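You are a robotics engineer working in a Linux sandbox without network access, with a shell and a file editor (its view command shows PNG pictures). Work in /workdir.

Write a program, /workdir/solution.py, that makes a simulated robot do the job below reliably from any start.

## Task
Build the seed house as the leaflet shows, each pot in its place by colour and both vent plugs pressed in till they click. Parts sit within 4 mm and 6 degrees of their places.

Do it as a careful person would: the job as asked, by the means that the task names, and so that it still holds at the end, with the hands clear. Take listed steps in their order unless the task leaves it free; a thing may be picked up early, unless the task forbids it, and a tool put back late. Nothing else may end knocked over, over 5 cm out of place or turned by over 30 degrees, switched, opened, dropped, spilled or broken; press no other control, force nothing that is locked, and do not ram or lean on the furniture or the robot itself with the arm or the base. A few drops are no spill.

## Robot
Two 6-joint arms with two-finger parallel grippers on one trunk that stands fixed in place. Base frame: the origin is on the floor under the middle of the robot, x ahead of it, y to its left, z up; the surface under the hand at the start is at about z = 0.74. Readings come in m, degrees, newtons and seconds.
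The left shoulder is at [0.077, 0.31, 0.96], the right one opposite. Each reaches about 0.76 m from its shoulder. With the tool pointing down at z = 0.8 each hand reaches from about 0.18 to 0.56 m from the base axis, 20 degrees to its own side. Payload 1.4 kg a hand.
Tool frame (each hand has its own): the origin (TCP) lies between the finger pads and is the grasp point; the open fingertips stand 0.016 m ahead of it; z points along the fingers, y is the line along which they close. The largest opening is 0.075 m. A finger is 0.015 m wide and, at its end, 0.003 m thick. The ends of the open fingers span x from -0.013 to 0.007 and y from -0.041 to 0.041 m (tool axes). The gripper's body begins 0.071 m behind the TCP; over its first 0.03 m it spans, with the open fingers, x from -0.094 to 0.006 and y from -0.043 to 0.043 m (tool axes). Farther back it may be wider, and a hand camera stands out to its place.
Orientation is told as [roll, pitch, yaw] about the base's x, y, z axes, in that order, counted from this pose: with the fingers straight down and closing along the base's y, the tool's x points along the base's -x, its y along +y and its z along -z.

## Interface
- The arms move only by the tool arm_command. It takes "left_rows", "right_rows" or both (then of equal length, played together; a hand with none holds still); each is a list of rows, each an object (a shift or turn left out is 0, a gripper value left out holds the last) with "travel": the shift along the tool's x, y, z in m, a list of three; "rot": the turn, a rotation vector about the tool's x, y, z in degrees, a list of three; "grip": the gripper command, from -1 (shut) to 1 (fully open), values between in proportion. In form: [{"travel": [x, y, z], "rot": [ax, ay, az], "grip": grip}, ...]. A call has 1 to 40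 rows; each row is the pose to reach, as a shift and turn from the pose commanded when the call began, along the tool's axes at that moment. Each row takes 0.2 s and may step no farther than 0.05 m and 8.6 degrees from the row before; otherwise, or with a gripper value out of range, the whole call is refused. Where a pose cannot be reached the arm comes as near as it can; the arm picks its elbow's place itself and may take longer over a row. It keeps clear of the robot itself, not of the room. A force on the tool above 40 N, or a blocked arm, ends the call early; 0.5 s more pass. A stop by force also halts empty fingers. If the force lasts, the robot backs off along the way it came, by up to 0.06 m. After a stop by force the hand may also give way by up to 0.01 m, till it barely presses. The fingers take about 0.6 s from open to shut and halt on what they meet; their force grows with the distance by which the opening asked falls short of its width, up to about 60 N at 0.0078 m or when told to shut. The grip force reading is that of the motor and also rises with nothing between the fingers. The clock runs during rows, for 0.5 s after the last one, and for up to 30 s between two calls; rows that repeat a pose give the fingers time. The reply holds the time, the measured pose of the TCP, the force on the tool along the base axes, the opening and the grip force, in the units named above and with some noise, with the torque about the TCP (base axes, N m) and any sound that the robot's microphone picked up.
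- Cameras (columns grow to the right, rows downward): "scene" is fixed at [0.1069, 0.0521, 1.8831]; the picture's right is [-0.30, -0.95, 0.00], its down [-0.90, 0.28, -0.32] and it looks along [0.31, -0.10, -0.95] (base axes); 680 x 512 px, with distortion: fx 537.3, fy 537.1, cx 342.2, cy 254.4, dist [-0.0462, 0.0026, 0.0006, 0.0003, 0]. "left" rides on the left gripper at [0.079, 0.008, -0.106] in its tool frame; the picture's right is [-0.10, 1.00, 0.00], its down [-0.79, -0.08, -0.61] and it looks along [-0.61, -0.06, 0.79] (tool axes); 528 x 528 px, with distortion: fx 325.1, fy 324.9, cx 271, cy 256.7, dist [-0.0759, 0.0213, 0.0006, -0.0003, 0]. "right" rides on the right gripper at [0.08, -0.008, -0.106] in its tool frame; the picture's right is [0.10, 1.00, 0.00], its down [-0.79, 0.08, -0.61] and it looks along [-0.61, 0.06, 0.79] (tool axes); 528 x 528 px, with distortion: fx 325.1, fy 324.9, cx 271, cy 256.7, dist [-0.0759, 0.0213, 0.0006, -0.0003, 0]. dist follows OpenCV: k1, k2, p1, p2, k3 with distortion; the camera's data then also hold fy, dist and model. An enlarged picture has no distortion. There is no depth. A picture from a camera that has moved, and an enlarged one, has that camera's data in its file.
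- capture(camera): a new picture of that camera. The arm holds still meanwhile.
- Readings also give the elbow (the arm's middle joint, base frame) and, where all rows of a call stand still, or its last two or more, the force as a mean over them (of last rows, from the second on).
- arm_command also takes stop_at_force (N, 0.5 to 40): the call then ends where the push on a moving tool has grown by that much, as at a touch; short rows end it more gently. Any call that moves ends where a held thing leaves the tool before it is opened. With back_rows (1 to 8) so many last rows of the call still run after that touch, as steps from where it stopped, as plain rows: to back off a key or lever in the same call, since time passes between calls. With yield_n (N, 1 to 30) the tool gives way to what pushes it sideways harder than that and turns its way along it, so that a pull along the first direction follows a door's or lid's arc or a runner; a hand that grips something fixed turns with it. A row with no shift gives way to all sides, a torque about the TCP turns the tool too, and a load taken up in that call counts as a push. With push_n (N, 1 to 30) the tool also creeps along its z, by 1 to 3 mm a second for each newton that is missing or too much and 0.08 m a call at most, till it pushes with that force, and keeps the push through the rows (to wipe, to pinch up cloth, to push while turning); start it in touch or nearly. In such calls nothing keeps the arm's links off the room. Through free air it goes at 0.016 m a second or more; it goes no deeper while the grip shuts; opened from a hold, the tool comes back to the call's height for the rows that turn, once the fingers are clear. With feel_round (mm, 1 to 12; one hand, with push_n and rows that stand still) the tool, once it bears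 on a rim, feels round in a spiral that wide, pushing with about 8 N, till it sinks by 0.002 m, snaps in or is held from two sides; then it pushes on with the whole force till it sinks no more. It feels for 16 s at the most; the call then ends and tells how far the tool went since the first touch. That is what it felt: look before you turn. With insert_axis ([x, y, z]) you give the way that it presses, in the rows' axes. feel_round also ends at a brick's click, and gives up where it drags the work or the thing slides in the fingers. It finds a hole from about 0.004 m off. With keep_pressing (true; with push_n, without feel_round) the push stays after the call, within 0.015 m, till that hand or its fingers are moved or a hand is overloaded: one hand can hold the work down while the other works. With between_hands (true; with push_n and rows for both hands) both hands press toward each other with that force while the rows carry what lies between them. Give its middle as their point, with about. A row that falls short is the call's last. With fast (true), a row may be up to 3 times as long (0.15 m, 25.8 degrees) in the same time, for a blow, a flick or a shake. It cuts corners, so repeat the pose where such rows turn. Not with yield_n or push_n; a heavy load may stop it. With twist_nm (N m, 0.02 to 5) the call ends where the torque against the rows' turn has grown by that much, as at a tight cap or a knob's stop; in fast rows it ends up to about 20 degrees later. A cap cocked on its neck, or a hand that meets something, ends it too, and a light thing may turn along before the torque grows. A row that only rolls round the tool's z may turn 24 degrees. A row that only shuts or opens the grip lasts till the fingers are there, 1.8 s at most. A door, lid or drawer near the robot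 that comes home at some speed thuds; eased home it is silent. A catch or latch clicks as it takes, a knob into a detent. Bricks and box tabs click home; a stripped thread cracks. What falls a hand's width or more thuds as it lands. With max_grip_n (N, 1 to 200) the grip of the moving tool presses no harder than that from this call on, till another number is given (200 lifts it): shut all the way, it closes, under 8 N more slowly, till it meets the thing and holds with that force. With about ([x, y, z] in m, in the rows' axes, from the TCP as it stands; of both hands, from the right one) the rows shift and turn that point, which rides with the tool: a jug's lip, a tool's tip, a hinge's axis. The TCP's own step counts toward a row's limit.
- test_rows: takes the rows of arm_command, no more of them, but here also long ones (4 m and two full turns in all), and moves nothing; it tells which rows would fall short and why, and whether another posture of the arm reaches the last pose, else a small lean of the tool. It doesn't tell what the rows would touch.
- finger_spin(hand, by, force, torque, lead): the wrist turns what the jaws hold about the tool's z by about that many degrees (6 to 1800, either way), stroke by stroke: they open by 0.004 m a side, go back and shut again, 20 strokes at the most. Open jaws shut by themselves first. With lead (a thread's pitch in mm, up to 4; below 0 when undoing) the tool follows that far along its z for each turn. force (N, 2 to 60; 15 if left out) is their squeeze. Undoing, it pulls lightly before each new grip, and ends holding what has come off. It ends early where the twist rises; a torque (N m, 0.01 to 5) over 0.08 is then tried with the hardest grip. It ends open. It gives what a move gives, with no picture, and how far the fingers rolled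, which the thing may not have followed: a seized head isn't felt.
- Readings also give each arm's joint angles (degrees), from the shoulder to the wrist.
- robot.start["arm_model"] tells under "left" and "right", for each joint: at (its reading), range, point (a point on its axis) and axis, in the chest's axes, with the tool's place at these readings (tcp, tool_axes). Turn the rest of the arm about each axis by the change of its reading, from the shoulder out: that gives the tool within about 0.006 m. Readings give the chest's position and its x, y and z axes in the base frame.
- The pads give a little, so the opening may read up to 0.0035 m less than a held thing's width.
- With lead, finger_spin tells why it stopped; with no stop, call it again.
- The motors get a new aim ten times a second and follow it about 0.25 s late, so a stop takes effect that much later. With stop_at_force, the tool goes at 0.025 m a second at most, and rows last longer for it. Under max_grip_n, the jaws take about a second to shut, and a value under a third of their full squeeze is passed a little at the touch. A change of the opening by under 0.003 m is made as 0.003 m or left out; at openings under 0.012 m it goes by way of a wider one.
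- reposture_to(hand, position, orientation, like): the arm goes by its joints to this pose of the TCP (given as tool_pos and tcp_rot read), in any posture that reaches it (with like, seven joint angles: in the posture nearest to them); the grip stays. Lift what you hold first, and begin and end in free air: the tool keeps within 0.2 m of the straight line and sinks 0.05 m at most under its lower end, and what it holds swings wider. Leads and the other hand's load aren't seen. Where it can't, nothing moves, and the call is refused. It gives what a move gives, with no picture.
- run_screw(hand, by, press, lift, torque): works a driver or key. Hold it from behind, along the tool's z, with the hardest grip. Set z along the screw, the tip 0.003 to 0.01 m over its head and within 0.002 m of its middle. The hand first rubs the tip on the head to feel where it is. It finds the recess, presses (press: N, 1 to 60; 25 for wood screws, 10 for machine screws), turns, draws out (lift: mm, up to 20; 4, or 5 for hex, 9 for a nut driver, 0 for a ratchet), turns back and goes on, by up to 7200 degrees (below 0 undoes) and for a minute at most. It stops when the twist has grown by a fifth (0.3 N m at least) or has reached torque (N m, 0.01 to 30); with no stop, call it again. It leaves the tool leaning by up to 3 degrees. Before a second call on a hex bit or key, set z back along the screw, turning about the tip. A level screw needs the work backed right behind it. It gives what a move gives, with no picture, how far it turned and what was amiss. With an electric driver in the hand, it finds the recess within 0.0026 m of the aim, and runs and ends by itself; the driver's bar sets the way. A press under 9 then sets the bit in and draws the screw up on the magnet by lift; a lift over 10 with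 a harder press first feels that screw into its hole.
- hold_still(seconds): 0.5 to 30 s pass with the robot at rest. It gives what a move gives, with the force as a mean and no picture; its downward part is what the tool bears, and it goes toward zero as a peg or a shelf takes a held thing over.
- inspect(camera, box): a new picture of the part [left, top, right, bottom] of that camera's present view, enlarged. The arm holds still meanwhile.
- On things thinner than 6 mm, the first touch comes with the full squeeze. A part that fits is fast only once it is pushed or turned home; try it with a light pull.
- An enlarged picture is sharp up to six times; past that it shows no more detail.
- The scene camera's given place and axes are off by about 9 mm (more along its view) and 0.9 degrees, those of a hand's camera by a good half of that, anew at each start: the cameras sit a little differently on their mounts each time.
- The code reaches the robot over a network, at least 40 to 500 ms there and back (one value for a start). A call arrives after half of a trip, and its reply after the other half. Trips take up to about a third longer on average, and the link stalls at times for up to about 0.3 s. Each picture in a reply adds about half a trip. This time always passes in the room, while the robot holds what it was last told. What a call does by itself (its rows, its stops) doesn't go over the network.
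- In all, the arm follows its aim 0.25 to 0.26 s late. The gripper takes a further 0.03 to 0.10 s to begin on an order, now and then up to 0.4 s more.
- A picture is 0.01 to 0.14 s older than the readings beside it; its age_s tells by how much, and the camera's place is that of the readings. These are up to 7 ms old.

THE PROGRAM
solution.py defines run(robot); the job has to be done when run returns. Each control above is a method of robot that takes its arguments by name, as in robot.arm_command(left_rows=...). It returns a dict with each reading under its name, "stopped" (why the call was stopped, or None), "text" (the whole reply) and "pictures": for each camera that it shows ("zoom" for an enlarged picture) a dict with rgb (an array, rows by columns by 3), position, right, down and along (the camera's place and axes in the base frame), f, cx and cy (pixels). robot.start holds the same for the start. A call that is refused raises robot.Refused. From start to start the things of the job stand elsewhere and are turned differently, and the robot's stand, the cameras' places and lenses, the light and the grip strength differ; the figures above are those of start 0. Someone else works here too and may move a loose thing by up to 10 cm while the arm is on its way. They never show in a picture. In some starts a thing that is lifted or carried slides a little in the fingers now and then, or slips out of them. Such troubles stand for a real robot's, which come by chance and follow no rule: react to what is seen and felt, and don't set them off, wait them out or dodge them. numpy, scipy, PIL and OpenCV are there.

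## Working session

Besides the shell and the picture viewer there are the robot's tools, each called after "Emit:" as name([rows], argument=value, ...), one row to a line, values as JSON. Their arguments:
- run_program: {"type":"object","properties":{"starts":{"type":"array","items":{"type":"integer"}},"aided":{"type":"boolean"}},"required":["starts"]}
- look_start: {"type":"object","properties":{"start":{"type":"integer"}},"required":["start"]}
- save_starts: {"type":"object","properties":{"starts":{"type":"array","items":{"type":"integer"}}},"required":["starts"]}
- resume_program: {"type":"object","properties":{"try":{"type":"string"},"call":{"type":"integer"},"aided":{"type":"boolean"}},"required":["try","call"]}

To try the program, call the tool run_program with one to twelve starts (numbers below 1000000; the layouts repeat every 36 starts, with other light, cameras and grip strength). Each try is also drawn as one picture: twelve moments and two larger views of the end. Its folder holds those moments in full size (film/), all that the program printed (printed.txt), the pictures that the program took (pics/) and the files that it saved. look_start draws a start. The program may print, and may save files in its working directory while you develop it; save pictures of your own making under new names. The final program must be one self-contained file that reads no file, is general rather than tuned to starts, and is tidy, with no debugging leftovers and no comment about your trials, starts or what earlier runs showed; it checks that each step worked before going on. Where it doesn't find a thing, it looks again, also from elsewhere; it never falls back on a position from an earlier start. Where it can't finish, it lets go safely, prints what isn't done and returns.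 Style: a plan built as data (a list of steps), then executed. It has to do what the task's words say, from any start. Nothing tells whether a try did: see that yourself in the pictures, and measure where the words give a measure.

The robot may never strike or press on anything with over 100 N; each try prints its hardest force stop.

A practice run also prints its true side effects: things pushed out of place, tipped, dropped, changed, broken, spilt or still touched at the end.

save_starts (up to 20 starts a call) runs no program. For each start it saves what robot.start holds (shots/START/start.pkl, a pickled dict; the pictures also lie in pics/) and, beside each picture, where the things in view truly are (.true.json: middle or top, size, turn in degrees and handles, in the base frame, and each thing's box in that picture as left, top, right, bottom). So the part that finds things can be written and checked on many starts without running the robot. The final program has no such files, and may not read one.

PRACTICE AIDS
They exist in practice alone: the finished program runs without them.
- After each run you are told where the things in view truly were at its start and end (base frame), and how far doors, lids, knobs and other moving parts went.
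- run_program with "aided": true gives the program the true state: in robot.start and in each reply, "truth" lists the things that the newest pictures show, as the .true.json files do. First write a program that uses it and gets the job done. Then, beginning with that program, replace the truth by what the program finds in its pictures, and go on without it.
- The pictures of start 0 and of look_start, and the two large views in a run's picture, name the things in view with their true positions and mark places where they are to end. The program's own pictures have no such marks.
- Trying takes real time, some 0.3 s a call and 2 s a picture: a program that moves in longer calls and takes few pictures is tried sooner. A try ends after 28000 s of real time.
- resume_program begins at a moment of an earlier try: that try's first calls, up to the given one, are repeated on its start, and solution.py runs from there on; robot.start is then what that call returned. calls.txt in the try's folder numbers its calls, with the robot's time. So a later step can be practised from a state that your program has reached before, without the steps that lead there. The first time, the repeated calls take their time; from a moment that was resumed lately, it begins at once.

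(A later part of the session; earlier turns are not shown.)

```bash
cd /workdir && cat src/d_vision.py src/e_arm.py
```

```text
# ---------------------------------------------------------------- pictures and edge fitting

LINEAR_LIGHT = (np.arange(256, dtype=np.float32) / 255) ** 2.2
TINTS = {'green': lambda r, g, b: (g > 0.96 * r + 3) & (g > b + 4 + 0.06 * g),
         'red': lambda r, g, b: (r > 1.9 * g + 15) & (g - b < 0.1 * r),
         'white': lambda r, g, b: np.minimum(r, b) > np.maximum(0.7 * np.maximum(r, g), 60),
         'wood': lambda r, g, b: (r > 1.15 * b) & (g - b > 0.35 * (r - b)) & (r > g)}


class Picture:
    """A picture together with its lens and its camera's pose in the room."""

    def __init__(self, data):
        self.rgb = np.ascontiguousarray(data['rgb'], np.uint8)
        self.size = np.array(self.rgb.shape[1::-1])
        self.focal = np.array([data['f'], data.get('fy', data['f'])])
        self.middle = np.array([data['cx'], data['cy']])
        self.lens = np.array(data.get('dist', np.zeros(5)), float)
        self.pose = shift(*data['position'])
        axes = np.array([data['right'], data['down'], data['along']]).T
        self.pose[:3, :3] = Rotation.from_matrix(axes).as_matrix()
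        self.doubt = np.zeros((6, 6))
        self.blinds = []
        self.maps = {}

    def move(self, correction):
        self.pose, self.blinds = correction @ self.pose, placed(self.blinds, correction)

    def project(self, points):
        """Pixels of points in the room; what the lens cannot see lands far outside."""
        local = apply(inverse(self.pose), points)
        flat = local[..., :2] / np.maximum(local[..., 2:], 1e-6)
        square = (flat ** 2).sum(-1, keepdims=True)
        k1, k2, p1, p2, _ = self.lens
        skew = np.array([p2, p1])
        bent = flat * (1 + k1 * square + k2 * square ** 2 + 2 * (flat @ skew)[..., None])
        return np.where(square < 2.5, (bent + square * skew) * self.focal + self.middle, -1e4)

    def rays(self, pixels):
        matrix = np.diag([*self.focal, 1])
        matrix[:2, 2] = self.middle
        flat = cv2.undistortPoints(np.array(pixels, float).reshape(-1, 1, 2), matrix, self.lens)
        return np.c_[flat[:, 0], np.ones(len(flat))] @ self.pose[:3, :3].T

    def covers(self, pixels, margin=3):
        return ((pixels > margin) & (pixels < self.size - 1 - margin)).all(-1)

    def tint(self, name):
        """A map that is 1 where the picture has this tint, -1 where not, 0 where it cannot tell."""
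        if name not in self.maps:
            colour = cv2.GaussianBlur(self.rgb, (0, 0), 0.8).astype(np.float32).transpose(2, 0, 1)
            hits = cv2.dilate(np.uint8(TINTS[name](*colour)), np.ones((3, 3)))
            pixels = np.stack(np.meshgrid(*[np.arange(4, side, 8) for side in self.size]), -1)
            eye = self.pose[:3, 3]
            blind = hidden(eye, eye + 0.4 * unit(self.rays(pixels)), self.blinds)
            blind = cv2.resize(np.uint8(blind).reshape(pixels.shape[:2]) * 255, self.size)
            self.maps[name] = np.int8(2 * hits - 1.0) * np.pad(blind[1:-1, 1:-1] == 0, 1)
        return self.maps[name]

    def edge_strength(self, pixels, layers, blur):
        """How strong the edges near these pixels are, in one of eight directions each."""
        scale = max(1, int(blur / 1.4))
        if blur not in self.maps:
            image = self.rgb.astype(np.float32)
            light = image.mean(2, keepdims=True)
            tones = np.dstack([0.8 * (image - light), light]) / np.sqrt(light + 12)
            tones = cv2.GaussianBlur(tones, (0, 0), max(0.7, blur / 2.5))
            right, down = (cv2.Sobel(tones, -1, i, 1 - i) * max(1, blur / 2.5) for i in (1, 0))
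            rr, rd, dd = (right * right).sum(2), (right * down).sum(2), (down * down).sum(2)
            strength, angle = (rr + dd) / (rr + dd + 6), np.arctan2(2 * rd, rr - dd)
            maps = [strength * np.exp(3 * np.cos(angle - np.float32(k * np.pi / 4)) - 3)
                    for k in range(8)]
            maps = np.array([cv2.GaussianBlur(m, (0, 0), blur * 0.8)[::scale, ::scale]
                             for m in maps])
            self.maps[blur] = (maps - 0.7 * maps.mean(0)).astype(np.float16)
        maps = self.maps[blur]
        cells = np.clip(np.round(pixels / scale), 0, np.array(maps.shape[:0:-1]) - 1).astype(int)
        return maps[layers, cells[..., 1], cells[..., 0]] * self.covers(pixels).astype(float)


def sample(image, pixels, method=cv2.INTER_LINEAR):
    pixels = pixels.astype(np.float32)
    return cv2.remap(image, pixels[..., 0], pixels[..., 1], method,
                     borderMode=cv2.BORDER_REPLICATE)


def hidden(eye, points, solids):
    """Which of the points the solids hide from the eye."""
    result = np.zeros(len(points), bool)
    for solid in solids:
        room = solid[:, 3] - solid[:, :3] @ eye
        rate = (points - eye) @ solid[:, :3].T
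        cross = room / np.where(np.abs(rate) < 1e-12, 1e-12, rate)
        enter = np.where(rate < -1e-12, cross, 0).max(1)
        leave = np.where(rate >= -1e-12, cross, 1).min(1)
        result |= (np.maximum(enter, 0) < np.minimum(leave, 1))
    return result


def visible_edges(picture, shape, pose, blinds, margin=3):
    eye = picture.pose[:3, 3]
    edges = shape.seen_edges(apply(inverse(pose), eye))
    edges = edges[picture.covers(picture.project(apply(pose, edges[:, :3])), margin)]
    solids = [*placed(shape.solids, pose, -0.0001), *picture.blinds, *blinds]
    return edges[~hidden(eye, apply(pose, edges[:, :3]), solids)]


def edge_motion(picture, pose, edges):
    """Pixels of edge points, their normals, and how a twist moves them along those."""
    pixels = picture.project(apply(pose, edges[:, :3]))
    along = unit(picture.project(apply(pose, edges[:, :3] + 1e-5 * edges[:, 3:])) - pixels)
    normals = along[:, ::-1] * [-1, 1]
    moved = picture.project(apply(pose @ twist(1e-6 * np.eye(6)), edges[:, :3]))
    return pixels, normals, 1e6 * ((moved - pixels) * normals).sum(-1).T


def edge_offsets(picture, pixels, normals, reach):
    """How far along its normal each pixel lies from the likeliest edge, and how clear that is."""
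    steps = np.arange(-reach - 2, reach + 2.01, 0.5)
    lines = pixels[:, None] + steps[:, None] * normals[:, None]
    beside = normals[:, None, ::-1] * [-1, 1]
    linear = LINEAR_LIGHT[picture.rgb]
    profile = sum(sample(linear, lines + k * beside, cv2.INTER_CUBIC) for k in (-1, 0, 1)) / 3
    change = norm(profile[:, 3:] - profile[:, :-3])
    level = np.maximum(profile[:, 4:-1] + profile[:, 1:-4], 0).mean(2) / 2
    steps = (steps[3:] + steps[:-3])[1:-1] / 2
    before, here, after = change[:, :-2], change[:, 1:-1], change[:, 2:]
    clear = here ** 2 / (here ** 2 + 0.015 * (level + 0.006) ** 1.5)
    clear *= (here >= before) & (here > after)
    rows, peak = np.arange(len(pixels)), np.argmax(clear * np.exp(-(steps / reach) ** 2), 1)
    before, here, after = before[rows, peak], here[rows, peak], after[rows, peak]
    between = (before - after) / np.minimum(before - 2 * here + after, -1e-6) / 4
    return steps[peak] + np.clip(between, -0.25, 0.25), clear[rows, peak]


@dataclass
class Fit:
    pose: np.ndarray
    information: np.ndarray  # what the edges alone tell about a twist of the pose
    agreement: float         # share of the visible edge points that lie on an edge
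    points: int


def search_pose(picture, shape, pose, doubt, blinds, random):
    """Anneals a swarm of poses drawn from the doubt onto the picture's edges."""
    edges = visible_edges(picture, shape, pose, blinds, margin=-20)
    if len(edges) < 12:
        return pose
    edges = edges[random.permutation(len(edges))[:160]]
    _, normals, motion = edge_motion(picture, pose, edges)
    layers = np.round(np.arctan2(normals[:, 1], normals[:, 0]) * 8 / np.pi).astype(int) % 8
    root = np.linalg.cholesky(doubt + 1e-12 * np.eye(6))
    sizes, axes = np.linalg.eigh(root.T @ motion.T @ motion @ root / len(edges))
    root, sizes = root @ axes, np.sqrt(np.maximum(sizes, 1e-6))
    swarm = random.normal(size=(2500 if sizes[-1] > 5 else 600, 6))
    for blur in [blur for blur in (8, 5, 3, 2, 1.3, 1) if blur < max(sizes[-1] / 1.5, 1.5)]:
        for _ in range(2):
            pixels = picture.project(apply(pose @ twist(swarm @ root.T), edges[:, :3]))
            score = picture.edge_strength(pixels, layers, blur).mean(1)
            score = score / max(score.max(), 1e-3) - 0.008 * (swarm ** 2).sum(1)
            best = swarm[np.argsort(-score)[:40]]
            jitter = random.normal(size=(12, 40, 6)) * np.minimum(0.45 * blur / sizes, 0.4)
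            swarm = np.vstack([best, *(best + jitter)])
    return pose @ twist(root @ swarm[0])


def fit_pose(pictures, shape, guess, doubt, blinds=()):
    """Fits a shape to pictures taken from one place, starting from a doubtful guess."""
    pose = search_pose(pictures[0], shape, guess, doubt, blinds, np.random.default_rng(0))
    prior = np.linalg.inv(doubt + 1e-12 * np.eye(6))
    for reach in (3, 3, 2, 2, 1.5, 1.5):
        if reach > 1.5:
            seen = [visible_edges(picture, shape, pose, blinds) for picture in pictures]
        if sum(map(len, seen)) < 12:
            return Fit(guess, np.zeros((6, 6)), 0.0, 0)
        rows = []
        for picture, edges in zip(pictures, seen):
            if len(edges):
                pixels, normals, motion = edge_motion(picture, pose, edges)
                zoom = (picture.focal[0] / pictures[0].focal[0]) ** 0.6
                offsets, clear = edge_offsets(picture, pixels, normals, round(2 * reach * zoom) / 2)
                rows.append(np.c_[motion / zoom, offsets / zoom, clear])
        rows = np.vstack(rows)
        motion, offsets, clear = rows[:, :6], rows[:, 6], rows[:, 7]
        away, step = untwist(inverse(guess) @ pose), np.zeros(6)
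        for _ in range(4):
            weights = clear / (1 + ((offsets - motion @ step) / (0.25 * reach)) ** 2) ** 2
            information = motion.T * weights @ motion / 0.7 ** 2
            pull = motion.T @ (weights * offsets) / 0.7 ** 2 - prior @ away
            step = np.linalg.solve(information + prior, pull)
        pose = pose @ twist(step)
    good = (np.abs(offsets - motion @ step) < 0.7) & (clear > 0.4)
    return Fit(pose, information, good.mean(), len(good))


# ---------------------------------------------------------------- one arm: calibration and motion

CAMERA_MOUNT = {'left': twist([0.0794, 0.0078, -0.1063, -0.4965, -0.5476, 1.6028]),
                'right': twist([0.0795, -0.0078, -0.1068, -0.5336, -0.4838, 1.4161])}
# The errors of an arm: joint zeros (6), sag of shoulder and elbow (2), play of the swing joint (1),
# the camera's seat on the hand (6) and the shoulder's place (3).
ERROR_MEAN = np.r_[np.zeros(6), 0.02, 0.19, -0.16, np.zeros(9)]
ERROR_SPREAD = np.r_[0.55, 0.15, 0.2, 2.2, 1.5, 2.6, 0.03, 0.17, 0.05,
                     0.003, 0.003, 0.0056, [0.005] * 3, 0.0012, 0.001, 0.0008]
CAMERA_ERRORS = slice(9, 15)
JOINT_NOISE = np.array([0.06, 0.06, 0.06, 0.08, 0.08, 0.08])


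def true_root(side, errors):
    """Where the shoulder seems to be: the tool's place reads true in one posture."""
    posture = np.array([0.6 * SIDE[side], 26.5, 65.3, 88.2, 0, -13.5 * SIDE[side]])
    right, wrong = forward(np.zeros(3), np.array([posture, posture + errors[:6]]))[:, :3, 3]
    return shoulder(side) + [-0.0026, 0.0015 * SIDE[side], -0.0016] + errors[15:] + right - wrong


def true_joints(errors, read, lead=0.0):
    """Where the joints are when they read so; lead (-1 to 1) is the way the swing last went."""
    joints = read + errors[:6]
    joints[..., 0] += errors[8] * lead
    joints[..., 1:3] += errors[6:8] * (gravity_load(read) - [8.5, 5.2])
    return joints


def stride(first, second):
    """Distance and angle between poses."""
    step = untwist(inverse(first) @ second)
    return norm(step[..., :3]), np.degrees(norm(step[..., 3:]))


class Arm:
    """Moves and looks in true room coordinates, learning its own errors from a landmark."""

    def __init__(self, robot, side):
        self.robot, self.side = robot, side
        self.prior, self.prior_root = ERROR_MEAN.copy(), np.diag(ERROR_SPREAD)
        self.learn(np.zeros(18), np.eye(18))
        self.sightings, self.setbacks = [], []
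        self.load, self.in_hand, self.taken_from, self.lead = None, None, None, 0.0
        self.note(robot.start)
        self.aim = self.read.copy()

    def learn(self, values, doubt):
        """Takes on new errors, given in units of their prior spread."""
        self.errors = self.prior + self.prior_root @ values
        self.error_doubt = self.prior_root @ doubt @ self.prior_root.T
        self.root = true_root(self.side, self.errors)
        self.mount = CAMERA_MOUNT[self.side] @ twist(self.errors[CAMERA_ERRORS])

    def note(self, reply):
        tool = shift(*reply[f'{self.side}_tool_pos'])
        tool[:3, :3] = Rotation.from_euler('xyz', reply[f'{self.side}_tcp_rot'], True).as_matrix()
        self.read = backward(shoulder(self.side), tool @ DOWN)
        self.opening = reply[f'{self.side}_grip_width']
        self.reply = reply

    def tool_at(self, joints):
        return forward(self.root, joints)

    def joints_for(self, tool):
        return backward(self.root, tool)

    @property
    def joints(self):
        return true_joints(self.errors, self.read, self.lead)

    @property
    def tool(self):
        return self.tool_at(self.joints)

    def readings_for(self, joints):
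        read = joints - self.errors[:6]
        for _ in range(2):
            read = read + joints - true_joints(self.errors, read)
        return read

    def camera(self, errors, read, lead):
        tool = forward(true_root(self.side, errors), true_joints(errors, read, lead))
        return tool @ CAMERA_MOUNT[self.side] @ twist(errors[CAMERA_ERRORS])

    def camera_motion(self, read, lead):
        """How the camera's pose changes with each of the errors."""
        pose = self.camera(self.errors, read, lead)
        moved = [self.camera(self.errors + step, read, lead) for step in 1e-5 * np.eye(18)]
        return 1e5 * np.moveaxis(untwist(inverse(pose) @ np.array(moved)), 0, -1)

    def jitter(self):
        """Covariance of the camera's pose that no calibration takes away."""
        poses = self.tool_at(self.joints + np.diag(JOINT_NOISE)) @ self.mount
        steps = untwist(inverse(self.tool @ self.mount) @ poses)
        return steps.T @ steps

    def ignorance(self, joints):
        """How much a landmark seen from these joint angles would tell about the errors."""
        motion = self.camera_motion(joints, 0) / np.array([0.001] * 3 + [0.003] * 3)[:, None]
        return np.linalg.slogdet(np.eye(6) + motion @ self.error_doubt @ motion.swapaxes(-1, -2))[1]

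    def look(self, region=None):
        """A picture from the hand, or an enlarged region of it."""
        if region is None:
            picture = Picture(self.robot.capture(camera=self.side)['pictures'][self.side])
            self.read = backward(shoulder(self.side), picture.pose @ inverse(CAMERA_MOUNT[self.side]))
        else:
            reply = self.robot.inspect(camera=self.side, box=[float(edge) for edge in region])
            picture = Picture(reply['pictures']['zoom'])
        told = forward(shoulder(self.side), self.read) @ CAMERA_MOUNT[self.side]
        picture.pose = self.tool @ self.mount @ inverse(told) @ picture.pose
        motion = self.camera_motion(self.read, self.lead)
        picture.doubt = motion @ self.error_doubt @ motion.T + self.jitter()
        picture.blinds = placed(gripper_solids(self.opening), self.tool, 0.0015)
        return picture

    def solids(self):
        """What of this arm may hide things from the other hand's camera."""
        frames = link_frames(self.root, self.joints)
        return (placed(gripper_solids(self.opening) + WRIST_SOLIDS, frames[-1], 0.003)
                + placed([box((FOREARM + 0.12, 0.08, 0.09), FOREARM / 2, 0, 0.015)], frames[2]))

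    def find_fingers(self, picture):
        """Learns how the camera sits on the hand from the open fingers in its picture."""
        picture.pose, picture.blinds = CAMERA_MOUNT[self.side], []
        carry = adjoint(picture.pose)
        doubt = np.diag(ERROR_SPREAD[CAMERA_ERRORS] ** 2)
        fit = fit_pose([picture], finger_shape(), np.eye(4), carry @ doubt @ carry.T)
        if fit.agreement < 0.6:
            return False
        doubt = np.linalg.inv(carry.T @ fit.information @ carry + np.linalg.inv(doubt))
        doubt += spread(0.0004, 0.0005, 0.1, 0.1)
        self.prior[CAMERA_ERRORS] = untwist(inverse(fit.pose @ picture.pose) @ picture.pose)
        self.prior_root[CAMERA_ERRORS, CAMERA_ERRORS] = np.linalg.cholesky(doubt)
        self.learn(np.zeros(18), np.eye(18))
        return True

    def sight(self, picture, fit):
        """Notes how the landmark was seen."""
        seen = inverse(picture.pose) @ fit.pose
        carry = adjoint(inverse(seen))
        doubt = (np.linalg.inv(fit.information) * 2 + carry @ self.jitter() @ carry.T
                 + spread(0.0001, 0.0003, 0.1, 0.03))
        self.sightings.append((self.read, self.lead, seen, np.linalg.inv(np.linalg.cholesky(doubt))))

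    def reset_aim(self):
        """Makes the robot's commanded pose a known one, right where the hand is."""
        tool = forward(shoulder(self.side), self.read)
        angles = Rotation.from_matrix((tool @ DOWN)[:3, :3]).as_euler('xyz', True)
        self.aim = self.read.copy()
        self.note(self.robot.reposture_to(hand=self.side, position=tool[:3, 3].tolist(),
                                          orientation=angles.tolist()))

    def send(self, aims, opening=None):
        """Plays joint aims as rows, one each 0.2 s."""
        aims = np.vstack([self.aim, aims])
        swing = self.read[0]
        poses = self.tool_at(aims)
        far, angle = stride(poses[:-1], poses[1:])
        pieces = np.ceil(np.maximum(far / 0.047, angle / 8.1) + 1e-9).astype(int)
        aims = np.vstack([np.linspace(a, b, n + 1)[1:] for a, b, n in zip(aims, aims[1:], pieces)])
        grip = {} if opening is None else {'grip': float(np.clip(2 * opening / OPENING - 1, -1, 1))}
        for chunk in np.array_split(aims, (len(aims) + 39) // 40):
            steps = untwist(inverse(self.tool_at(self.aim)) @ self.tool_at(chunk))
            rows = [{'travel': step[:3].tolist(), 'rot': np.degrees(step[3:]).tolist(), **grip}
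                    for step in steps]
            self.note(self.robot.arm_command(**{f'{self.side}_rows': rows}))
            self.aim = chunk[-1]
            cause = self.reply['stopped'] or 'out of reach' * ('out of reach' in self.reply['text'])
            if cause:
                self.reset_aim()
                raise Trouble(f'the {self.side} arm fell short: {cause}')
        if np.abs(aims[:, 0] - swing).max() > 2 * FRICTION_LAG[0]:
            self.lead = np.clip((self.aim[0] - self.read[0]) / 0.15, -1, 1)
        else:
            self.lead = np.clip(self.lead - (self.read[0] - swing) / ERROR_MEAN[8], -1, 1)

    def paced(self, path, speed):
        """Joint angles along a path, one set per row, easing in and out."""
        poses = self.tool_at(path)
        far, angle = stride(poses[:-1], poses[1:])
        cost = np.r_[0, np.cumsum(np.maximum(far, angle * 0.0045) + 1e-9)]
        count = int(cost[-1] / (0.2 * speed)) + 2
        time = np.arange(1, count + 1) / count
        along = cost[-1] * (time - 0.05 * np.sin(2 * np.pi * time))
        return np.stack([np.interp(along, cost, joint) for joint in path.T], 1)

    def leading(self, joints):
        """Aims that run ahead of the wanted joint angles by the lag that friction causes."""
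        reads, last = self.readings_for(joints), self.readings_for(self.joints)
        lead, aims = np.clip((self.aim - self.read) / FRICTION_LAG, -1, 1), []
        for read in reads:
            lead, last = np.clip(lead + (read - last) / 0.12, -1, 1), read
            aims.append(read + lead * (FRICTION_LAG - self.errors[8] * np.eye(6)[0]))
        return np.array(aims)

    def follow(self, paths, speed=0.16, opening=None, rest=1):
        """Runs along joint paths, pausing between them."""
        rows = [self.paced(path, speed) for path in paths]
        joints = np.vstack([part for leg in rows for part in (leg, leg[-1:])] + [rows[-1][-1]] * rest)
        self.send(self.leading(joints), opening)

    def line(self, start, end):
        """Joint path that takes the tool straight from one pose to another."""
        steps = np.linspace(0, 1, 21)[:, None] * untwist(inverse(start) @ end)
        return self.joints_for(start @ twist(steps))

    def slide_to(self, tool, speed=0.06):
        self.follow([self.line(self.tool, tool)], speed, rest=2)

    def set_fingers(self, opening):
        self.send([self.aim] * 2, opening)

    def holds(self):
        return 0.35 * self.load.kind.width < self.opening < self.load.kind.opening - 0.012


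def calibrate(arms, landmark):
    """Refits the arms' errors to all their sightings of a thing on the table; returns its pose."""
    data = [[np.array(column) for column in zip(*arm.sightings)] for arm in arms]

    def stands(values):
        return standing(*(values[-3:] * [0.01, 0.01, 1]))

    def misfit(values):
        rows = [values[:-3]]
        for arm, own, (read, lead, seen, weight) in zip(arms, values[:-3].reshape(-1, 18), data):
            poses = arm.camera(arm.prior + arm.prior_root @ own, read, lead) @ seen
            off = (weight @ untwist(inverse(stands(values)) @ poses)[..., None])[..., 0]
            rows.append((off / (1 + norm(off)[:, None] ** 2 / 30) ** 0.3).ravel())
        return np.concatenate(rows)

    start = np.r_[np.zeros(18 * len(arms)), landmark[:2, 3] / 0.01, heading(landmark)]
    result = least_squares(misfit, start, method='lm', max_nfev=25 * len(start))
    doubt = np.linalg.inv(result.jac.T @ result.jac)
    for index, arm in enumerate(arms):
        own = slice(18 * index, 18 * index + 18)
        arm.learn(result.x[own], doubt[own, own])
    return stands(result.x)
```

```bash
cd /workdir && cat src/f_world.py
```

```text
# ---------------------------------------------------------------- kinds of parts, and the table

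@dataclass
class Block:
    """A box, with rounded upright edges, that the arms keep away from."""
    size: tuple
    z: float = 0.0
    rounding: float = 0.0

    def distance(self, points):
        beyond = np.abs(points - [0, 0, self.z + self.size[2] / 2]) - np.array(self.size) / 2
        x, y, z = beyond[..., 0] + self.rounding, beyond[..., 1] + self.rounding, beyond[..., 2]
        flat = np.hypot(np.maximum(x, 0), np.maximum(y, 0)) + np.minimum(np.maximum(x, y), 0)
        flat -= self.rounding
        return np.hypot(np.maximum(flat, 0), np.maximum(z, 0)) + np.minimum(np.maximum(flat, z), 0)

    def balls(self):
        if self.rounding:
            points = np.vstack([circle(self.rounding, z=self.z + z, count=10)
                                for z in (0, self.size[2])])
        else:
            points = np.vstack([box_edges(self.size, 0.022, z=self.z)[:, :3]] + [
                rectangle(*self.size[:2], z=self.z + z) for z in (0, self.size[2])])
        return np.c_[points[:, :3], np.zeros(len(points))]


@dataclass(eq=False)
class Kind:
    name: str
    shape: Shape
    blocks: list
    turns: int = 1        # it looks the same after a full turn divided by this
    width: float = 0.0    # the least between fingers that hold it
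    opening: float = 0.0  # of the fingers that come to it or leave it
    depth: float = 0.0    # how far it sinks into its place
    play: tuple = ()      # how closely it is lined up for that: along, across (m), yaw (degrees)
    grips: np.ndarray = field(default_factory=lambda: np.zeros((0, 4, 4)))

    @property
    def round(self):
        return self.turns > 4

    def doubt(self, covariance):
        """The covariance without a turn that would not show."""
        kept = [1, 1, 1, 1, 1, not self.round]
        return covariance * np.outer(kept, kept)

    def alike(self, pose):
        """All poses in which the part would look as it does in this one."""
        return pose @ turn('z', np.arange(self.turns) * 360 / self.turns)

    def balls(self):
        return np.vstack([block.balls() for block in self.blocks])

    def gripped_at(self, points, leans, yaw=0):
        """Adds the grips at these points, leaning along the fingers' faces, that fit the part."""
        grips = np.array([shift(*point) @ turn('z', yaw) @ turn('y', -lean) @ DOWN
                          for point in points for lean in leans])
        balls = hand_balls(self.opening)
        room = np.min([block.distance(apply(grips, balls[:, :3])) - balls[:, 3]
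                       for block in self.blocks], (0, 2))
        self.grips = np.concatenate([self.grips, grips[room > 0.0015]])
        return self


def pane_kind(name, length):
    offsets = np.arange(-3, 4) * (length / 2 - 0.045) / 3
    kind = Kind(name, pane_shape(length), [Block((length, PANE_THICKNESS, PANE_HEIGHT))], 2,
                PANE_THICKNESS, 0.022, 0.1017, (0.002, 0.0007, 0.05 / length))
    return kind.gripped_at([(x, 0, PANE_HEIGHT - 0.012) for x in offsets], range(-30, 46, 5))


def fixture(name, size):
    return Kind(name, Shape(box_edges(size, 0.007), [box(size)]), [Block(size)])


def zone(name, size):
    """A space to keep out of, which hides nothing."""
    return Kind(name, Shape(np.zeros((0, 6)), []), [Block(size)])


UNSEEN, FAR_SIDE = zone('unseen', (0.8, 1.8, 0.16)), zone('far side', (0.4, 1.8, 0.3))
BASE = Kind('base', base_shape(), [Block(BASE_SIZE)], 2, 0.028, 0.046)
BASE.grips = np.array([web @ turn('y', -lean) @ DOWN for lean in range(0, 41, 5) for web in (
    standing(0, 0, 0, 0.033), standing(0.032, 0.032, 90, 0.033), standing(-0.032, -0.032, 90, 0.033))])
POT = Kind('pot', pot_shape(), [Block((0.044, 0.044, 0.046), 0, 0.022)], 24, 0.042, 0.062, 0.018,
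           (0.002, 0.002, 90)).gripped_at([(0, 0, 0.039)], range(-10, 61, 5))
POST = Kind('post', post_shape(), [Block(POST_SIZE)], 4, 0.0195, 0.040, 0.0223, (0.001, 0.001, 1.5)
            ).gripped_at([(0, 0, 0.105)], range(-20, 51, 5))
LONG_PANE, SHORT_PANE = pane_kind('long pane', 0.198), pane_kind('short pane', 0.138)
ROOF = Kind('roof', roof_shape(), [Block(ROOF_SIZE), Block(HANDLE_SIZE, ROOF_SIZE[2])], 2, 0.0136,
            0.072, 0.008, (0.001, 0.001, 0.4))
ROOF.gripped_at([(0, 0, 0.0315)], range(-20, 51, 5)).gripped_at([(0, 0, 0.0315)], range(0, 51, 5), 90)
PLUG = Kind('plug', plug_shape(), [Block((0.036, 0.036, 0.009), 0, 0.018),
                                   Block((0.022, 0.022, 0.016), 0.009, 0.011)], 24, 0.021, 0.040,
            0.006, (0.001, 0.001, 90)).gripped_at([(0, 0, 0.028)], range(-10, 21, 5)
                                                  ).gripped_at([(-0.006, 0, 0.0265)], range(25, 56, 5))
GOOD_FIT = 0.42
ON_TABLE = spread(0.003, 0.0007, 0.3, 1.5)
FROM_AFAR = spread(0.006, 0.001, 0.5, 3)


@dataclass(eq=False)
class Thing:
    kind: Kind
    pose: np.ndarray
    hue: float = 0.0
    colour: str = ''
    built_in: bool = False
    clicked: bool = False
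    lost: bool = False

    def __str__(self):
        return f'{self.colour} {self.kind.name}'.strip()

    def missing(self):
        """Notes that the thing has to be looked for, and gives the trouble to raise."""
        self.lost = True
        return Trouble(f'the {self} is not where it was')

    def distance(self, points):
        local = apply(inverse(self.pose), points)
        return np.min([block.distance(local) for block in self.kind.blocks], 0)


PARKED = np.array([40, -5, 108, 65, 0, 0])


def arm_balls(arm, joints, opening, carried=None):
    """Middles and radii of balls over the arm, the hand and what it carries."""
    frames = link_frames(arm.root, joints)
    hand = hand_balls(opening) if carried is None else np.vstack([hand_balls(opening), carried])
    fore = [(x, 0, ELBOW_RISE) for x in np.linspace(0.03, FOREARM + 0.01, 7)] + [(0, 0, 0)]
    middles = np.concatenate([apply(frames[-1], hand[:, :3]), apply(frames[2], fore),
                              apply(frames[3], [(0.03, 0, 0), (0.07, 0, 0.03)]),
                              apply(frames[1], [(0, 0, z) for z in (0, 0.07, 0.14, 0.2)])], -2)
    return middles, np.r_[hand[:, 3], [0.042] * 14]


class World:
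    """What is known about the things on the table, and how to move the arms among them."""

    def __init__(self, robot):
        self.robot = robot
        self.arms = {side: Arm(robot, side) for side in SIDE}
        self.things = [Thing(fixture('platform', (0.27, 0.87, 0.08)), shift(0.025, 0, 0.8)),
                       Thing(fixture('mast', (0.08, 0.08, 0.7)), shift(-0.04, 0, 0.88))]
        self.things += [Thing(UNSEEN, standing(0.55, 0.1)), Thing(FAR_SIDE, standing(0.78, 0.1))]
        self.base, self.table = None, None
        self.random = np.random.default_rng(0)

    def all(self, kind):
        return [thing for thing in self.things if thing.kind is kind]

    def with_only(self, things):
        """A world to plan in that has these things in it."""
        world = copy.copy(self)
        world.things = things
        return world

    def other(self, arm):
        return self.arms['left' if arm.side == 'right' else 'right']

    def loaded_arm(self):
        return next((arm for arm in self.arms.values() if arm.load), None)

    def resting(self, but=()):
        held = [arm.load for arm in self.arms.values()]
        return [thing for thing in self.things if thing not in held and thing not in but]

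    def carried_balls(self, arm):
        if arm.load is not None:
            balls = arm.load.kind.balls()
            return np.c_[apply(arm.in_hand, balls[:, :3]), balls[:, 3]]

    def gaps(self, arm, joints, opening, carried=None, but=()):
        """Distances from the arm to the table and to each thing, for each set of joint angles."""
        middles, radii = arm_balls(arm, joints, opening, carried)
        gaps = [(middles[..., 2] - radii).min(1) - TABLE]
        for thing in self.resting(but):
            near = np.flatnonzero((thing.distance(middles[:, ::6]) - radii[::6]).min(1) < 0.11)
            gaps.append(np.full(len(joints), 0.06))
            gaps[-1][near] = (thing.distance(middles[near]) - radii).min(1)
        return np.minimum(gaps, 0.06)

    def clearance(self, arm, joints, opening, carried=None):
        return np.minimum(self.gaps(arm, joints, opening, carried).min(0),
                          self.arms_gap(arm, joints, self.other(arm).joints))

    def arms_gap(self, arm, joints, their_joints):
        """Distance to the other arm, less a margin for the fingers and for both arms' errors."""
        ours, radii = arm_balls(arm, joints, OPENING)
        theirs, sizes = arm_balls(self.other(arm), their_joints, OPENING)
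        gaps = norm(ours[:, radii > 0, None] - theirs[sizes > 0]) - sizes[sizes > 0]
        return (gaps - radii[radii > 0, None]).min((1, 2)) - 0.035

    def route(self, arm, goal, opening):
        """Straight joint paths, by way of at most two corners, that keep clear of everything."""
        start, carried = arm.joints, self.carried_balls(arm)
        ends = self.clearance(arm, np.array([start, goal]), opening, carried)

        def leg(first, second):
            count = int(np.abs(second - first) @ [0.5, 0.5, 0.4, 0.3, 0.3, 0.15] / 1.2) + 3
            return np.linspace(first, second, count)

        def safe(path):
            tips = arm.tool_at(path)[:, :3, 3]
            wanted = np.min([end + 0.2 * norm(tips - arm.tool_at(joints)[:3, 3]) - 0.003
                             for end, joints in zip(ends, (start, goal))], 0)
            return all((self.clearance(arm, path[first::4], opening, carried)
                        > np.minimum(wanted, 0.022)[first::4]).all()
                       for first in range(min(4, len(path))))

        def raised(joints, height):
            pose = shift(z=height) @ arm.tool_at(joints)
            options = arm.joints_for(np.array([
                shift(*(-back * unit((pose[:3, 3] - arm.root) * [1, 1, 0]))) @ pose
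                for back in (0, 0.03, 0.06, 0.1)]))
            return np.clip(options[np.argmax(options[:, 2] > 30)], JOINT_LOW + 5, JOINT_HIGH - 5)

        ways = [[]]
        for height in (0.04, 0.08, 0.13, 0.19):
            up, over = raised(start, height), raised(goal, height)
            ways += [[up], [over], [raised((start + goal) / 2, height)], [up, over]]
        for _ in range(60):
            ways.append([np.clip(raised(end, self.random.uniform(0.02, 0.2))
                                 + self.random.normal(size=6) * 10, JOINT_LOW + 5, JOINT_HIGH - 5)
                         for end in (start, goal)])
        for way in ways:
            corners = [start, *way, goal]
            legs = [leg(a, b) for a, b in zip(corners, corners[1:])]
            if all(safe(path) for path in legs):
                return legs
        return None

    def travel(self, arm, goal, opening=None):
        """Takes the arm to these joint angles through free air."""
        legs = self.route(arm, goal, max(opening or 0, arm.opening))
        if not legs:
            raise Trouble(f'the {arm.side} arm finds no free way')
        arm.follow(legs, opening=opening, rest=2)

    def park(self, arm):
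        """Takes the arm out of the other's way."""
        goal = PARKED * [SIDE[arm.side], 1, 1, 1, 1, 1]
        if np.abs(arm.joints - goal).max() > 8:
            self.travel(arm, goal)

    def blinds(self, but):
        """Solids of all things but some."""
        return [solid for thing in self.things if thing not in but
                for solid in placed(thing.kind.shape.solids, thing.pose, 0.001)]

    def look(self, arm, close_ups=()):
        """A picture from the hand, followed by enlargements around groups of points."""
        pictures = [arm.look()]
        for points in close_ups:
            pixels = pictures[0].project(points)
            half = np.clip(np.ptp(pixels, axis=0).max() / 2 + 12, 48, 200)
            middle = np.clip((pixels.min(0) + pixels.max(0)) / 2, half, pictures[0].size - 1 - half)
            pictures.append(arm.look([*middle - half, *middle + half]))
        other = self.other(arm)
        for picture in pictures:
            picture.blinds += other.solids()
        for holder in (arm, other):
            if holder.load:
                holder.load.pose = holder.tool @ holder.in_hand
        return pictures

    def measure(self, thing, pictures, doubt, guess=None):
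        """Fits a thing where it is believed to be, allowing for the camera's own error."""
        guess = thing.pose if guess is None else guess
        carry = adjoint(inverse(guess) @ pictures[0].pose)
        doubt = thing.kind.doubt(doubt + carry @ pictures[0].doubt @ carry.T)
        return fit_pose(pictures, thing.kind.shape, guess, doubt, self.blinds([thing]))

    def register(self, pictures, doubt):
        """Corrects the pictures' pose by the base, which is taken to be where it is believed."""
        fit = self.measure(self.base, pictures, doubt)
        if fit.agreement < GOOD_FIT:
            raise self.base.missing()
        carry = adjoint(inverse(pictures[0].pose) @ self.base.pose)
        doubt = carry @ np.linalg.inv(fit.information + 1e4 * np.eye(6)) @ carry.T
        for picture in pictures:
            picture.move(self.base.pose @ inverse(fit.pose))
            picture.doubt = doubt

    def move_house(self, pose):
        """Notes a new place of the base and of all that is built on it."""
        change = standing(*pose[:2, 3], heading(pose)) @ inverse(self.base.pose)
        for thing in self.things:
            if thing is self.base or thing.built_in:
                thing.pose = change @ thing.pose

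    def viewpoints(self, arm, points, near, far):
        """Joint angles from which the camera has most of the points above its fingers, and what share."""
        around, down, spin, sideways, upward, distance = self.random.uniform(
            [0, 5, 0, -15, -30, near], [360, 70, 360, 15, -5, far], (20000, 6)).T
        cameras = (shift(*points.mean(0)) @ turn('z', around) @ turn('y', 180 + down)
                   @ shift(z=-distance) @ turn('z', spin) @ turn('x', upward) @ turn('y', sideways))
        local = apply(inverse(cameras), points)
        right, below = local[..., 0] / local[..., 2], local[..., 1] / local[..., 2]
        framed = ((np.abs(right) < 0.68) & (below > -0.68) & (below < 0.5 * np.abs(right) - 0.16)).mean(1)
        joints = arm.joints_for(cameras @ inverse(arm.mount))
        usable = (framed > 0.6) & (joint_room(arm.readings_for(joints)) > 8)
        return joints[usable], framed[usable]

    def go_to_see(self, arm, points, but=(), liking=None, near=0.2, far=0.5, their_path=()):
        """Takes the hand's camera to where it sees the points well, clear of the other arm's path.

        The liking scores joint angles together with the directions in which they look.
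        """
        joints, framed = self.viewpoints(arm, points, near, far)
        eyes = (arm.tool_at(joints) @ arm.mount)[:, :3, 3]
        towards = points.mean(0) - eyes
        score = 14 * framed - 10 * norm(towards) - np.abs(joints - arm.joints).max(1, initial=0) / 100
        score += liking(joints, unit(towards)) if liking else 0
        order = []
        for batch in np.array_split(np.argsort(-score), len(score) // 200 + 1):
            if len(order) < 60:
                batch = batch[self.clearance(arm, joints[batch], arm.opening) > 0.025]
                for theirs in their_path:
                    batch = batch[self.arms_gap(arm, joints[batch], theirs) > 0.01]
                order += list(batch)
        blinds = self.blinds(but) + self.other(arm).solids()
        order = sorted(order[:60], key=lambda i: 8 * hidden(eyes[i], points, blinds).mean() - score[i])
        for index in order[:8]:
            legs = self.route(arm, joints[index], arm.opening)
            if legs:
                return arm.follow(legs, rest=2)
        raise Trouble(f'the {arm.side} arm finds no place to look from')
```

```bash
cd /workdir && cat src/g_survey.py
```

```text
# ---------------------------------------------------------------- finding the things

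def lattice(xs, ys, zs):
    return np.array(list(itertools.product(xs, ys, zs)), float)


def frame_points(length, width, z, step):
    return outline(rectangle(length, width, z=z), step)[:, :3]


def ring(radius, z):
    return circle(radius, z=z, count=12)[:, :3]


def pane_marks(kind):
    end, top = kind.blocks[0].size[0] / 2, PANE_HEIGHT - 0.002
    return ('green', lattice(np.linspace(0.008 - end, end - 0.008, 8), [0], [top]),
            np.vstack([lattice([-end - 0.014, end + 0.014], [0], [top]),
                       lattice([0], [-0.018, 0.018], [top])]))


RACK, HOLDER = fixture('rack', (0.11, 0.17, 0.024)), fixture('holder', (0.2, 0.05, 0.026))
LEAFLET = Kind('leaflet', Shape(outline(rectangle(0.297, 0.42), 0.01),
                                [box((0.295, 0.418, 0.001), z=-0.001)]),
               [Block((0.297, 0.42, 0.15), -0.15)])
# For each kind a tint, points that show it and points around that do not.
MARKS = {
    BASE: ('green', lattice(np.linspace(-0.113, 0.113, 6), np.linspace(-0.083, 0.083, 4), [0.028]),
           frame_points(0.29, 0.23, 0.028, 0.06)),
    ROOF: ('green', np.vstack([frame_points(0.222, 0.155, 0.012, 0.04),
                               lattice([-0.04, 0, 0.04], [0], [0.012])]),
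           np.vstack([frame_points(0.27, 0.21, 0.012, 0.06),
                      lattice(np.linspace(-0.08, 0.08, 5), [-0.045, 0.045], [0.012])])),
    POT: ('green', ring(0.007, 0.046), ring(0.024, 0.046)),
    PLUG: ('red', ring(0.009, 0.012), ring(0.03, 0.012)),
    POST: ('white', np.vstack([lattice([-0.005, 0.005], [-0.005, 0.005], [0.124]), [(0, 0, 0.07)]]),
           lattice([0], [-0.026, 0.026], [0.124])),
    LONG_PANE: pane_marks(LONG_PANE), SHORT_PANE: pane_marks(SHORT_PANE),
    LEAFLET: ('white', frame_points(0.277, 0.4, 0, 0.07), frame_points(0.33, 0.45, 0, 0.07))}


@dataclass(eq=False)
class Group:
    """Parts that stand on the table together."""
    parts: list       # of kinds and their poses
    yaws: range       # to try
    agreement: float  # of its edges with a picture, from which on it counts as seen
    count: int = 1

    def missing(self, world):
        return self.count - len(world.all(self.parts[0][0]))


GROUPS = {group.parts[0][0]: group for group in [
    Group([(BASE, shift())], range(0, 180, 4), 0.55),
    Group([(LEAFLET, shift(z=0.129) @ turn('y', -60))], range(-40, 41, 3), 0.55),
    Group([(ROOF, shift())], range(0, 180, 4), 0.55),
    Group([(RACK, shift())] + [(kind, shift(0, 0.036 * i - 0.054, 0.006)) for i, kind in enumerate(
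        [LONG_PANE, LONG_PANE, SHORT_PANE, SHORT_PANE])], range(0, 360, 3), 0.55),
    Group([(HOLDER, shift())] + [(POST, shift(0.052 * i - 0.078, 0, 0.006)) for i in range(4)],
          range(0, 180, 3), 0.55),
    Group([(POT, shift())], range(1), 0.6, 6),
    Group([(PLUG, shift())], range(1), 0.5, 2)]}
HUES = {'orange': 23, 'yellow': 46, 'blue': -140}
SURVEY_SPOTS = {'left': [(0.3, 0.25), (0.6, 0.2), (0.6, 0.48), (0.35, 0.52)],
                'right': [(0.3, 0), (0.58, -0.05), (0.42, -0.2), (0.48, -0.4), (0.28, -0.36)]}
AROUND = [(0, 0), (-0.06, 0.08), (0.06, -0.08), (-0.06, -0.08), (0.06, 0.08)]
CELL, RIM = 0.004, 68
CELLS = np.stack(np.meshgrid(np.arange(0.14 - RIM * CELL, 0.86 + RIM * CELL, CELL),
                             np.arange(-0.6 - RIM * CELL, 0.74 + RIM * CELL, CELL),
                             [TABLE], indexing='ij'), -1)[:, :, 0]


def top_view(pictures, tint, height):
    """How much the pictures speak for this tint at a height over each cell of the table."""
    view = np.zeros(CELLS.shape[:2], np.float32)
    for picture in pictures:
        towards = CELLS + [0, 0, height] - picture.pose[:3, 3]
        weight = np.clip(2 * towards[..., 2] ** 2 / (towards ** 2).sum(-1) - 0.5, 0, 1)
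        pixels = picture.project(CELLS[weight > 0] + [0, 0, height])
        if len(pixels):
            columns, rows = np.clip(np.round(pixels), 0, picture.size - 1).astype(int).T
            view[weight > 0] += weight[weight > 0] * picture.tint(tint)[rows, columns]
    return view


def candidates(pictures, group):
    """Poses on the table at which the tints fit a group, the best first."""
    points, keys, weights = zip(*[
        (point, (MARKS[kind][0], round(point[2], 3)), sign / len(marks) / len(group.parts))
        for kind, place in group.parts if kind in MARKS
        for sign, marks in zip((1, -1), MARKS[kind][1:]) for point in apply(place, marks)])
    views = {key: top_view(pictures, *key) for key in set(keys)}
    rows, columns = np.array(CELLS.shape[:2]) - 2 * RIM
    best, best_yaw = np.zeros((2, rows, columns), np.float32)
    for yaw in group.yaws:
        cells = np.round(apply(turn('z', yaw), points)[:, :2] / CELL).astype(int) + RIM
        score = sum(weight * views[key][i:i + rows, j:j + columns]
                    for key, weight, (i, j) in zip(keys, weights, np.clip(cells, 0, 2 * RIM)))
        score = cv2.GaussianBlur(score, (0, 0), 0.8)
        best, best_yaw = np.maximum(best, score), np.where(score > best, yaw, best_yaw)
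    peaks = np.argwhere((best > 0.2) & (best == cv2.dilate(best, np.ones((9, 9)))))
    return [standing(*CELLS[i + RIM, j + RIM, :2], best_yaw[i, j])
            for i, j in sorted(peaks, key=lambda peak: -best[tuple(peak)])]


def best_views(world, pictures, thing):
    """Fits of a thing in the three pictures that show most of it from nearest by."""
    points, blinds = apply(thing.pose, thing.kind.shape.edges[:, :3]), world.blinds([thing])

    def shown(picture):
        eye = picture.pose[:3, 3]
        share = np.mean(picture.covers(picture.project(points))
                        & ~hidden(eye, points, picture.blinds + blinds))
        return (share > 0.45) * share ** 2 / norm(eye - thing.pose[:3, 3])

    for picture in sorted(filter(shown, pictures), key=shown, reverse=True)[:3]:
        yield picture, world.measure(thing, [picture], spread(0.004, 0.001, 0.3, 2))


def sightings(world, pictures, group, near=None):
    """Poses at which the pictures show a group where nothing is known to be."""
    kind, misses = group.parts[0][0], 0
    if not kind.round:
        kind = Kind('group', joined([(part.shape, place) for part, place in group.parts
                                     if part in MARKS]), [])
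    guesses = [guess for guess in candidates(pictures, group)
               if near is None or norm((guess - near)[:2, 3]) < 0.13 + 0.02 * len(pictures)]
    for guess in guesses[:60]:
        known = [thing for thing in world.resting() if len(thing.kind.shape.edges)]
        if misses > 24 or any(thing.distance(guess[:3, 3] + [0, 0, 0.01]) < 0.015 for thing in known):
            continue
        for _, fit in best_views(world, pictures, Thing(kind, guess)):
            if fit.agreement > group.agreement:
                yield standing(*fit.pose[:2, 3], heading(fit.pose))
                break
            misses += 1


def detect(world, pictures, group):
    """Adds to the world what the pictures show of a group; tells whether that is all of it."""
    for pose in itertools.islice(sightings(world, pictures, group), group.missing(world)):
        world.things += [Thing(kind, pose @ place) for kind, place in group.parts]
    return not group.missing(world)


def hue(picture, pose):
    """The hue in degrees of a pot's rim and wall."""
    wall = [(0.0211, 0.0462), (0.0222, 0.043), (0.0222, 0.039), (0.0202, 0.028), (0.019, 0.02)]
    points = apply(pose, np.vstack([circle(radius, z=z)[:, :3] for radius, z in wall]))
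    points = points[~hidden(picture.pose[:3, 3], points, placed(POT.shape.solids, pose))]
    red, green, blue = np.median(sample(picture.rgb, picture.project(points)[None])[0], 0)
    return np.degrees(np.arctan2(np.sqrt(3) * (green - blue), 2 * red - green - blue))


def name_colours(world):
    """Gives each colour to the two pots whose hues fit it best."""
    pots, names = world.all(POT), 2 * list(HUES)
    misfit = [[-np.cos(np.radians(pot.hue - HUES[name])) for name in names] for pot in pots]
    for index, name in zip(*linear_sum_assignment(misfit)):
        pots[index].colour = names[name]


def look_at(world, arm, x, y):
    """A picture of the table around a spot, from well above."""
    def liking(joints, towards):
        return 25 * (arm.tool_at(joints) @ arm.mount)[:, 2, 3] - 4 * towards[:, 2]

    world.park(world.other(arm))
    world.go_to_see(arm, apply(standing(x, y), rectangle(0.16, 0.16)), liking=liking,
                    near=0.27, far=0.6)
    return world.look(arm)[0]


def looks_at(world, arm, spots):
    """Pictures of those spots that the hand can get to see."""
    for x, y in spots:
        with contextlib.suppress(Trouble):
            yield look_at(world, arm, x, y)


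def wake(world):
    """Learns how each camera sits on its hand, trying other backgrounds if need be."""
    for arm in world.arms.values():
        arm.reset_aim()
        for _ in range(6):
            if arm.find_fingers(arm.look()):
                break
            world.travel(arm, arm.joints - [6 * SIDE[arm.side], 0, 0, 5, 0, 0])
        else:
            raise Trouble(f'the {arm.side} camera does not show the fingers')


def find_base(world):
    for arm in reversed(world.arms.values()):
        for picture in looks_at(world, arm, np.add((0.42, 0.03), AROUND)):
            if detect(world, [picture], GROUPS[BASE]):
                world.base = world.all(BASE)[0]
                return
    raise Trouble('the base is not to be found')


def sight_base(world, arm):
    """Looks at the base from where the arm's errors are least known, and refits them."""
    base = world.base
    points = apply(base.pose, rectangle(0.22, 0.16, z=BASE_SIZE[2]))
    for _ in range(4):
        world.go_to_see(arm, points, [base], near=0.2, far=0.42,
                        liking=lambda joints, towards: arm.ignorance(joints) - 3 * towards[:, 2])
        pictures = world.look(arm)
        fit = world.measure(base, pictures, spread(0.008, 0.002, 0.3, 2))
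        if fit.agreement > 0.6:
            arm.sight(pictures[0], fit)
            base.pose = calibrate([arm for arm in world.arms.values() if arm.sightings], fit.pose)
            return
    raise base.missing()


def learn_errors(world):
    for arm in world.arms.values():
        arm.sightings = []
    for arm in reversed(world.arms.values()):
        world.park(world.other(arm))
        for _ in range(6):
            sight_base(world, arm)


def table_extent(world, pictures):
    """Two corners of what is surely table: as far as things stand and, in front, as wood shows."""
    points = np.vstack([apply(thing.pose, thing.kind.balls()[:, :3])[:, :2] for thing in world.things
                        if thing.kind in GROUPS and thing.kind is not LEAFLET])
    low, high = points.min(0), points.max(0)
    wood = top_view(pictures, 'wood', 0)[:, np.abs(CELLS[0, :, 1]) < 0.22]
    votes = (wood > 0).sum(1) - 2 * (wood < 0).sum(1) - 5
    rows = np.flatnonzero(np.abs(CELLS[:, 0, 0] - low[0] + 0.05) < 0.052)[::-1]
    low[0] = CELLS[rows[np.argmax(np.cumsum(votes[rows]))], 0, 0]
    return low, high


def find_parts(world):
    """Looks the table over, from other places each time, till all things are found."""
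    pictures = []
    for offset in AROUND[:4]:
        for side, spots in SURVEY_SPOTS.items():
            pictures += looks_at(world, world.arms[side], np.add(spots, offset))
        if all([detect(world, pictures, group) for group in GROUPS.values()]):
            break
    missing = [kind.name for kind, group in GROUPS.items() if group.missing(world)]
    if missing:
        raise Trouble('not found: ' + ', '.join(missing))
    for pot in world.all(POT):
        picture, fit = max(best_views(world, pictures, pot), key=lambda view: view[1].agreement)
        pot.hue = hue(picture, fit.pose)
    name_colours(world)
    world.table = table_extent(world, pictures)
    world.things = [thing for thing in world.things if thing.kind not in (UNSEEN, FAR_SIDE)]


def read_label(world):
    """Turns the base's frame so that the side with the bright label is that of its -y."""
    base = world.base
    face = lattice(np.linspace(-0.11, 0.11, 45), [-BASE_SIZE[1] / 2 - 0.001], [0.009, 0.014, 0.019])
    views = [(arm, pose) for arm in world.arms.values() for pose in BASE.alike(base.pose)]
    views.sort(key=lambda view: unit(view[0].root - view[1][:3, 3]) @ view[1][:3, 1])
    for arm, pose in 2 * views:
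        with contextlib.suppress(Trouble):
            world.park(world.other(arm))
            world.go_to_see(arm, apply(pose, np.vstack([face[::7], face[::7] + [0, 0.1, 0.02]])), [base],
                            lambda _, towards, inward=pose[:3, 1]: 8 * np.minimum(towards @ inward, 0.7))
            picture = world.look(arm)[0]
            world.register([picture], ON_TABLE)
            points, eye = apply(pose, face), picture.pose[:3, 3]
            shown = ~hidden(eye, points, picture.blinds + world.blinds([base]))
            red = sample(picture.rgb, picture.project(points)[None])[0, :, 0] + 15.0
            middle, ends = shown & (np.abs(face[:, 0]) < 0.04), shown & (np.abs(face[:, 0]) > 0.06)
            if min(middle.sum(), ends.sum()) > 15 and unit(pose[:3, 3] - eye) @ pose[:3, 1] > 0.3:
                contrast = np.percentile(red[middle], 70) / np.percentile(red[ends], 70)
                if abs(contrast - 2) > 0.4:
                    base.pose = pose @ turn('z', 180 * (contrast < 2))
                    return
    raise Trouble("the base's label is not to be seen")


def find_again(world, thing):
    """Looks for a thing where it was last known and around there, from one place after another."""
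    kind, last = thing.kind, thing.pose
    movers = [other for other in world.things if other is thing or other.built_in and kind is BASE]
    parts = [(other.kind, inverse(last) @ other.pose) for other in movers]
    group = Group(parts, range(1) if kind.round else range(0, 360, 4), 0.6)
    arms = sorted(world.arms.values(),
                  key=lambda arm: norm(arm.root - last[:3, 3]) + 0.3 * (arm.load is not None))
    pictures = []
    for arm in arms:
        for picture in looks_at(world, arm, last[:2, 3] + AROUND):
            pictures.append(picture)
            fit = world.measure(thing, [picture], FROM_AFAR)
            pose = fit.pose if fit.agreement > 0.6 and fit.points > 30 else None
            if pose is None and (kind.round or kind in (BASE, ROOF)):
                pose = next(sightings(world.with_only(world.resting(movers)), pictures, group, last), None)
            if pose is not None:
                pose = min(kind.alike(pose), key=lambda turned: stride(last, turned)[1])
                for other, (_, place) in zip(movers, parts):
                    other.pose = pose @ place
                thing.lost = False
                return
    raise Trouble(f'the {thing} is not to be found')
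```

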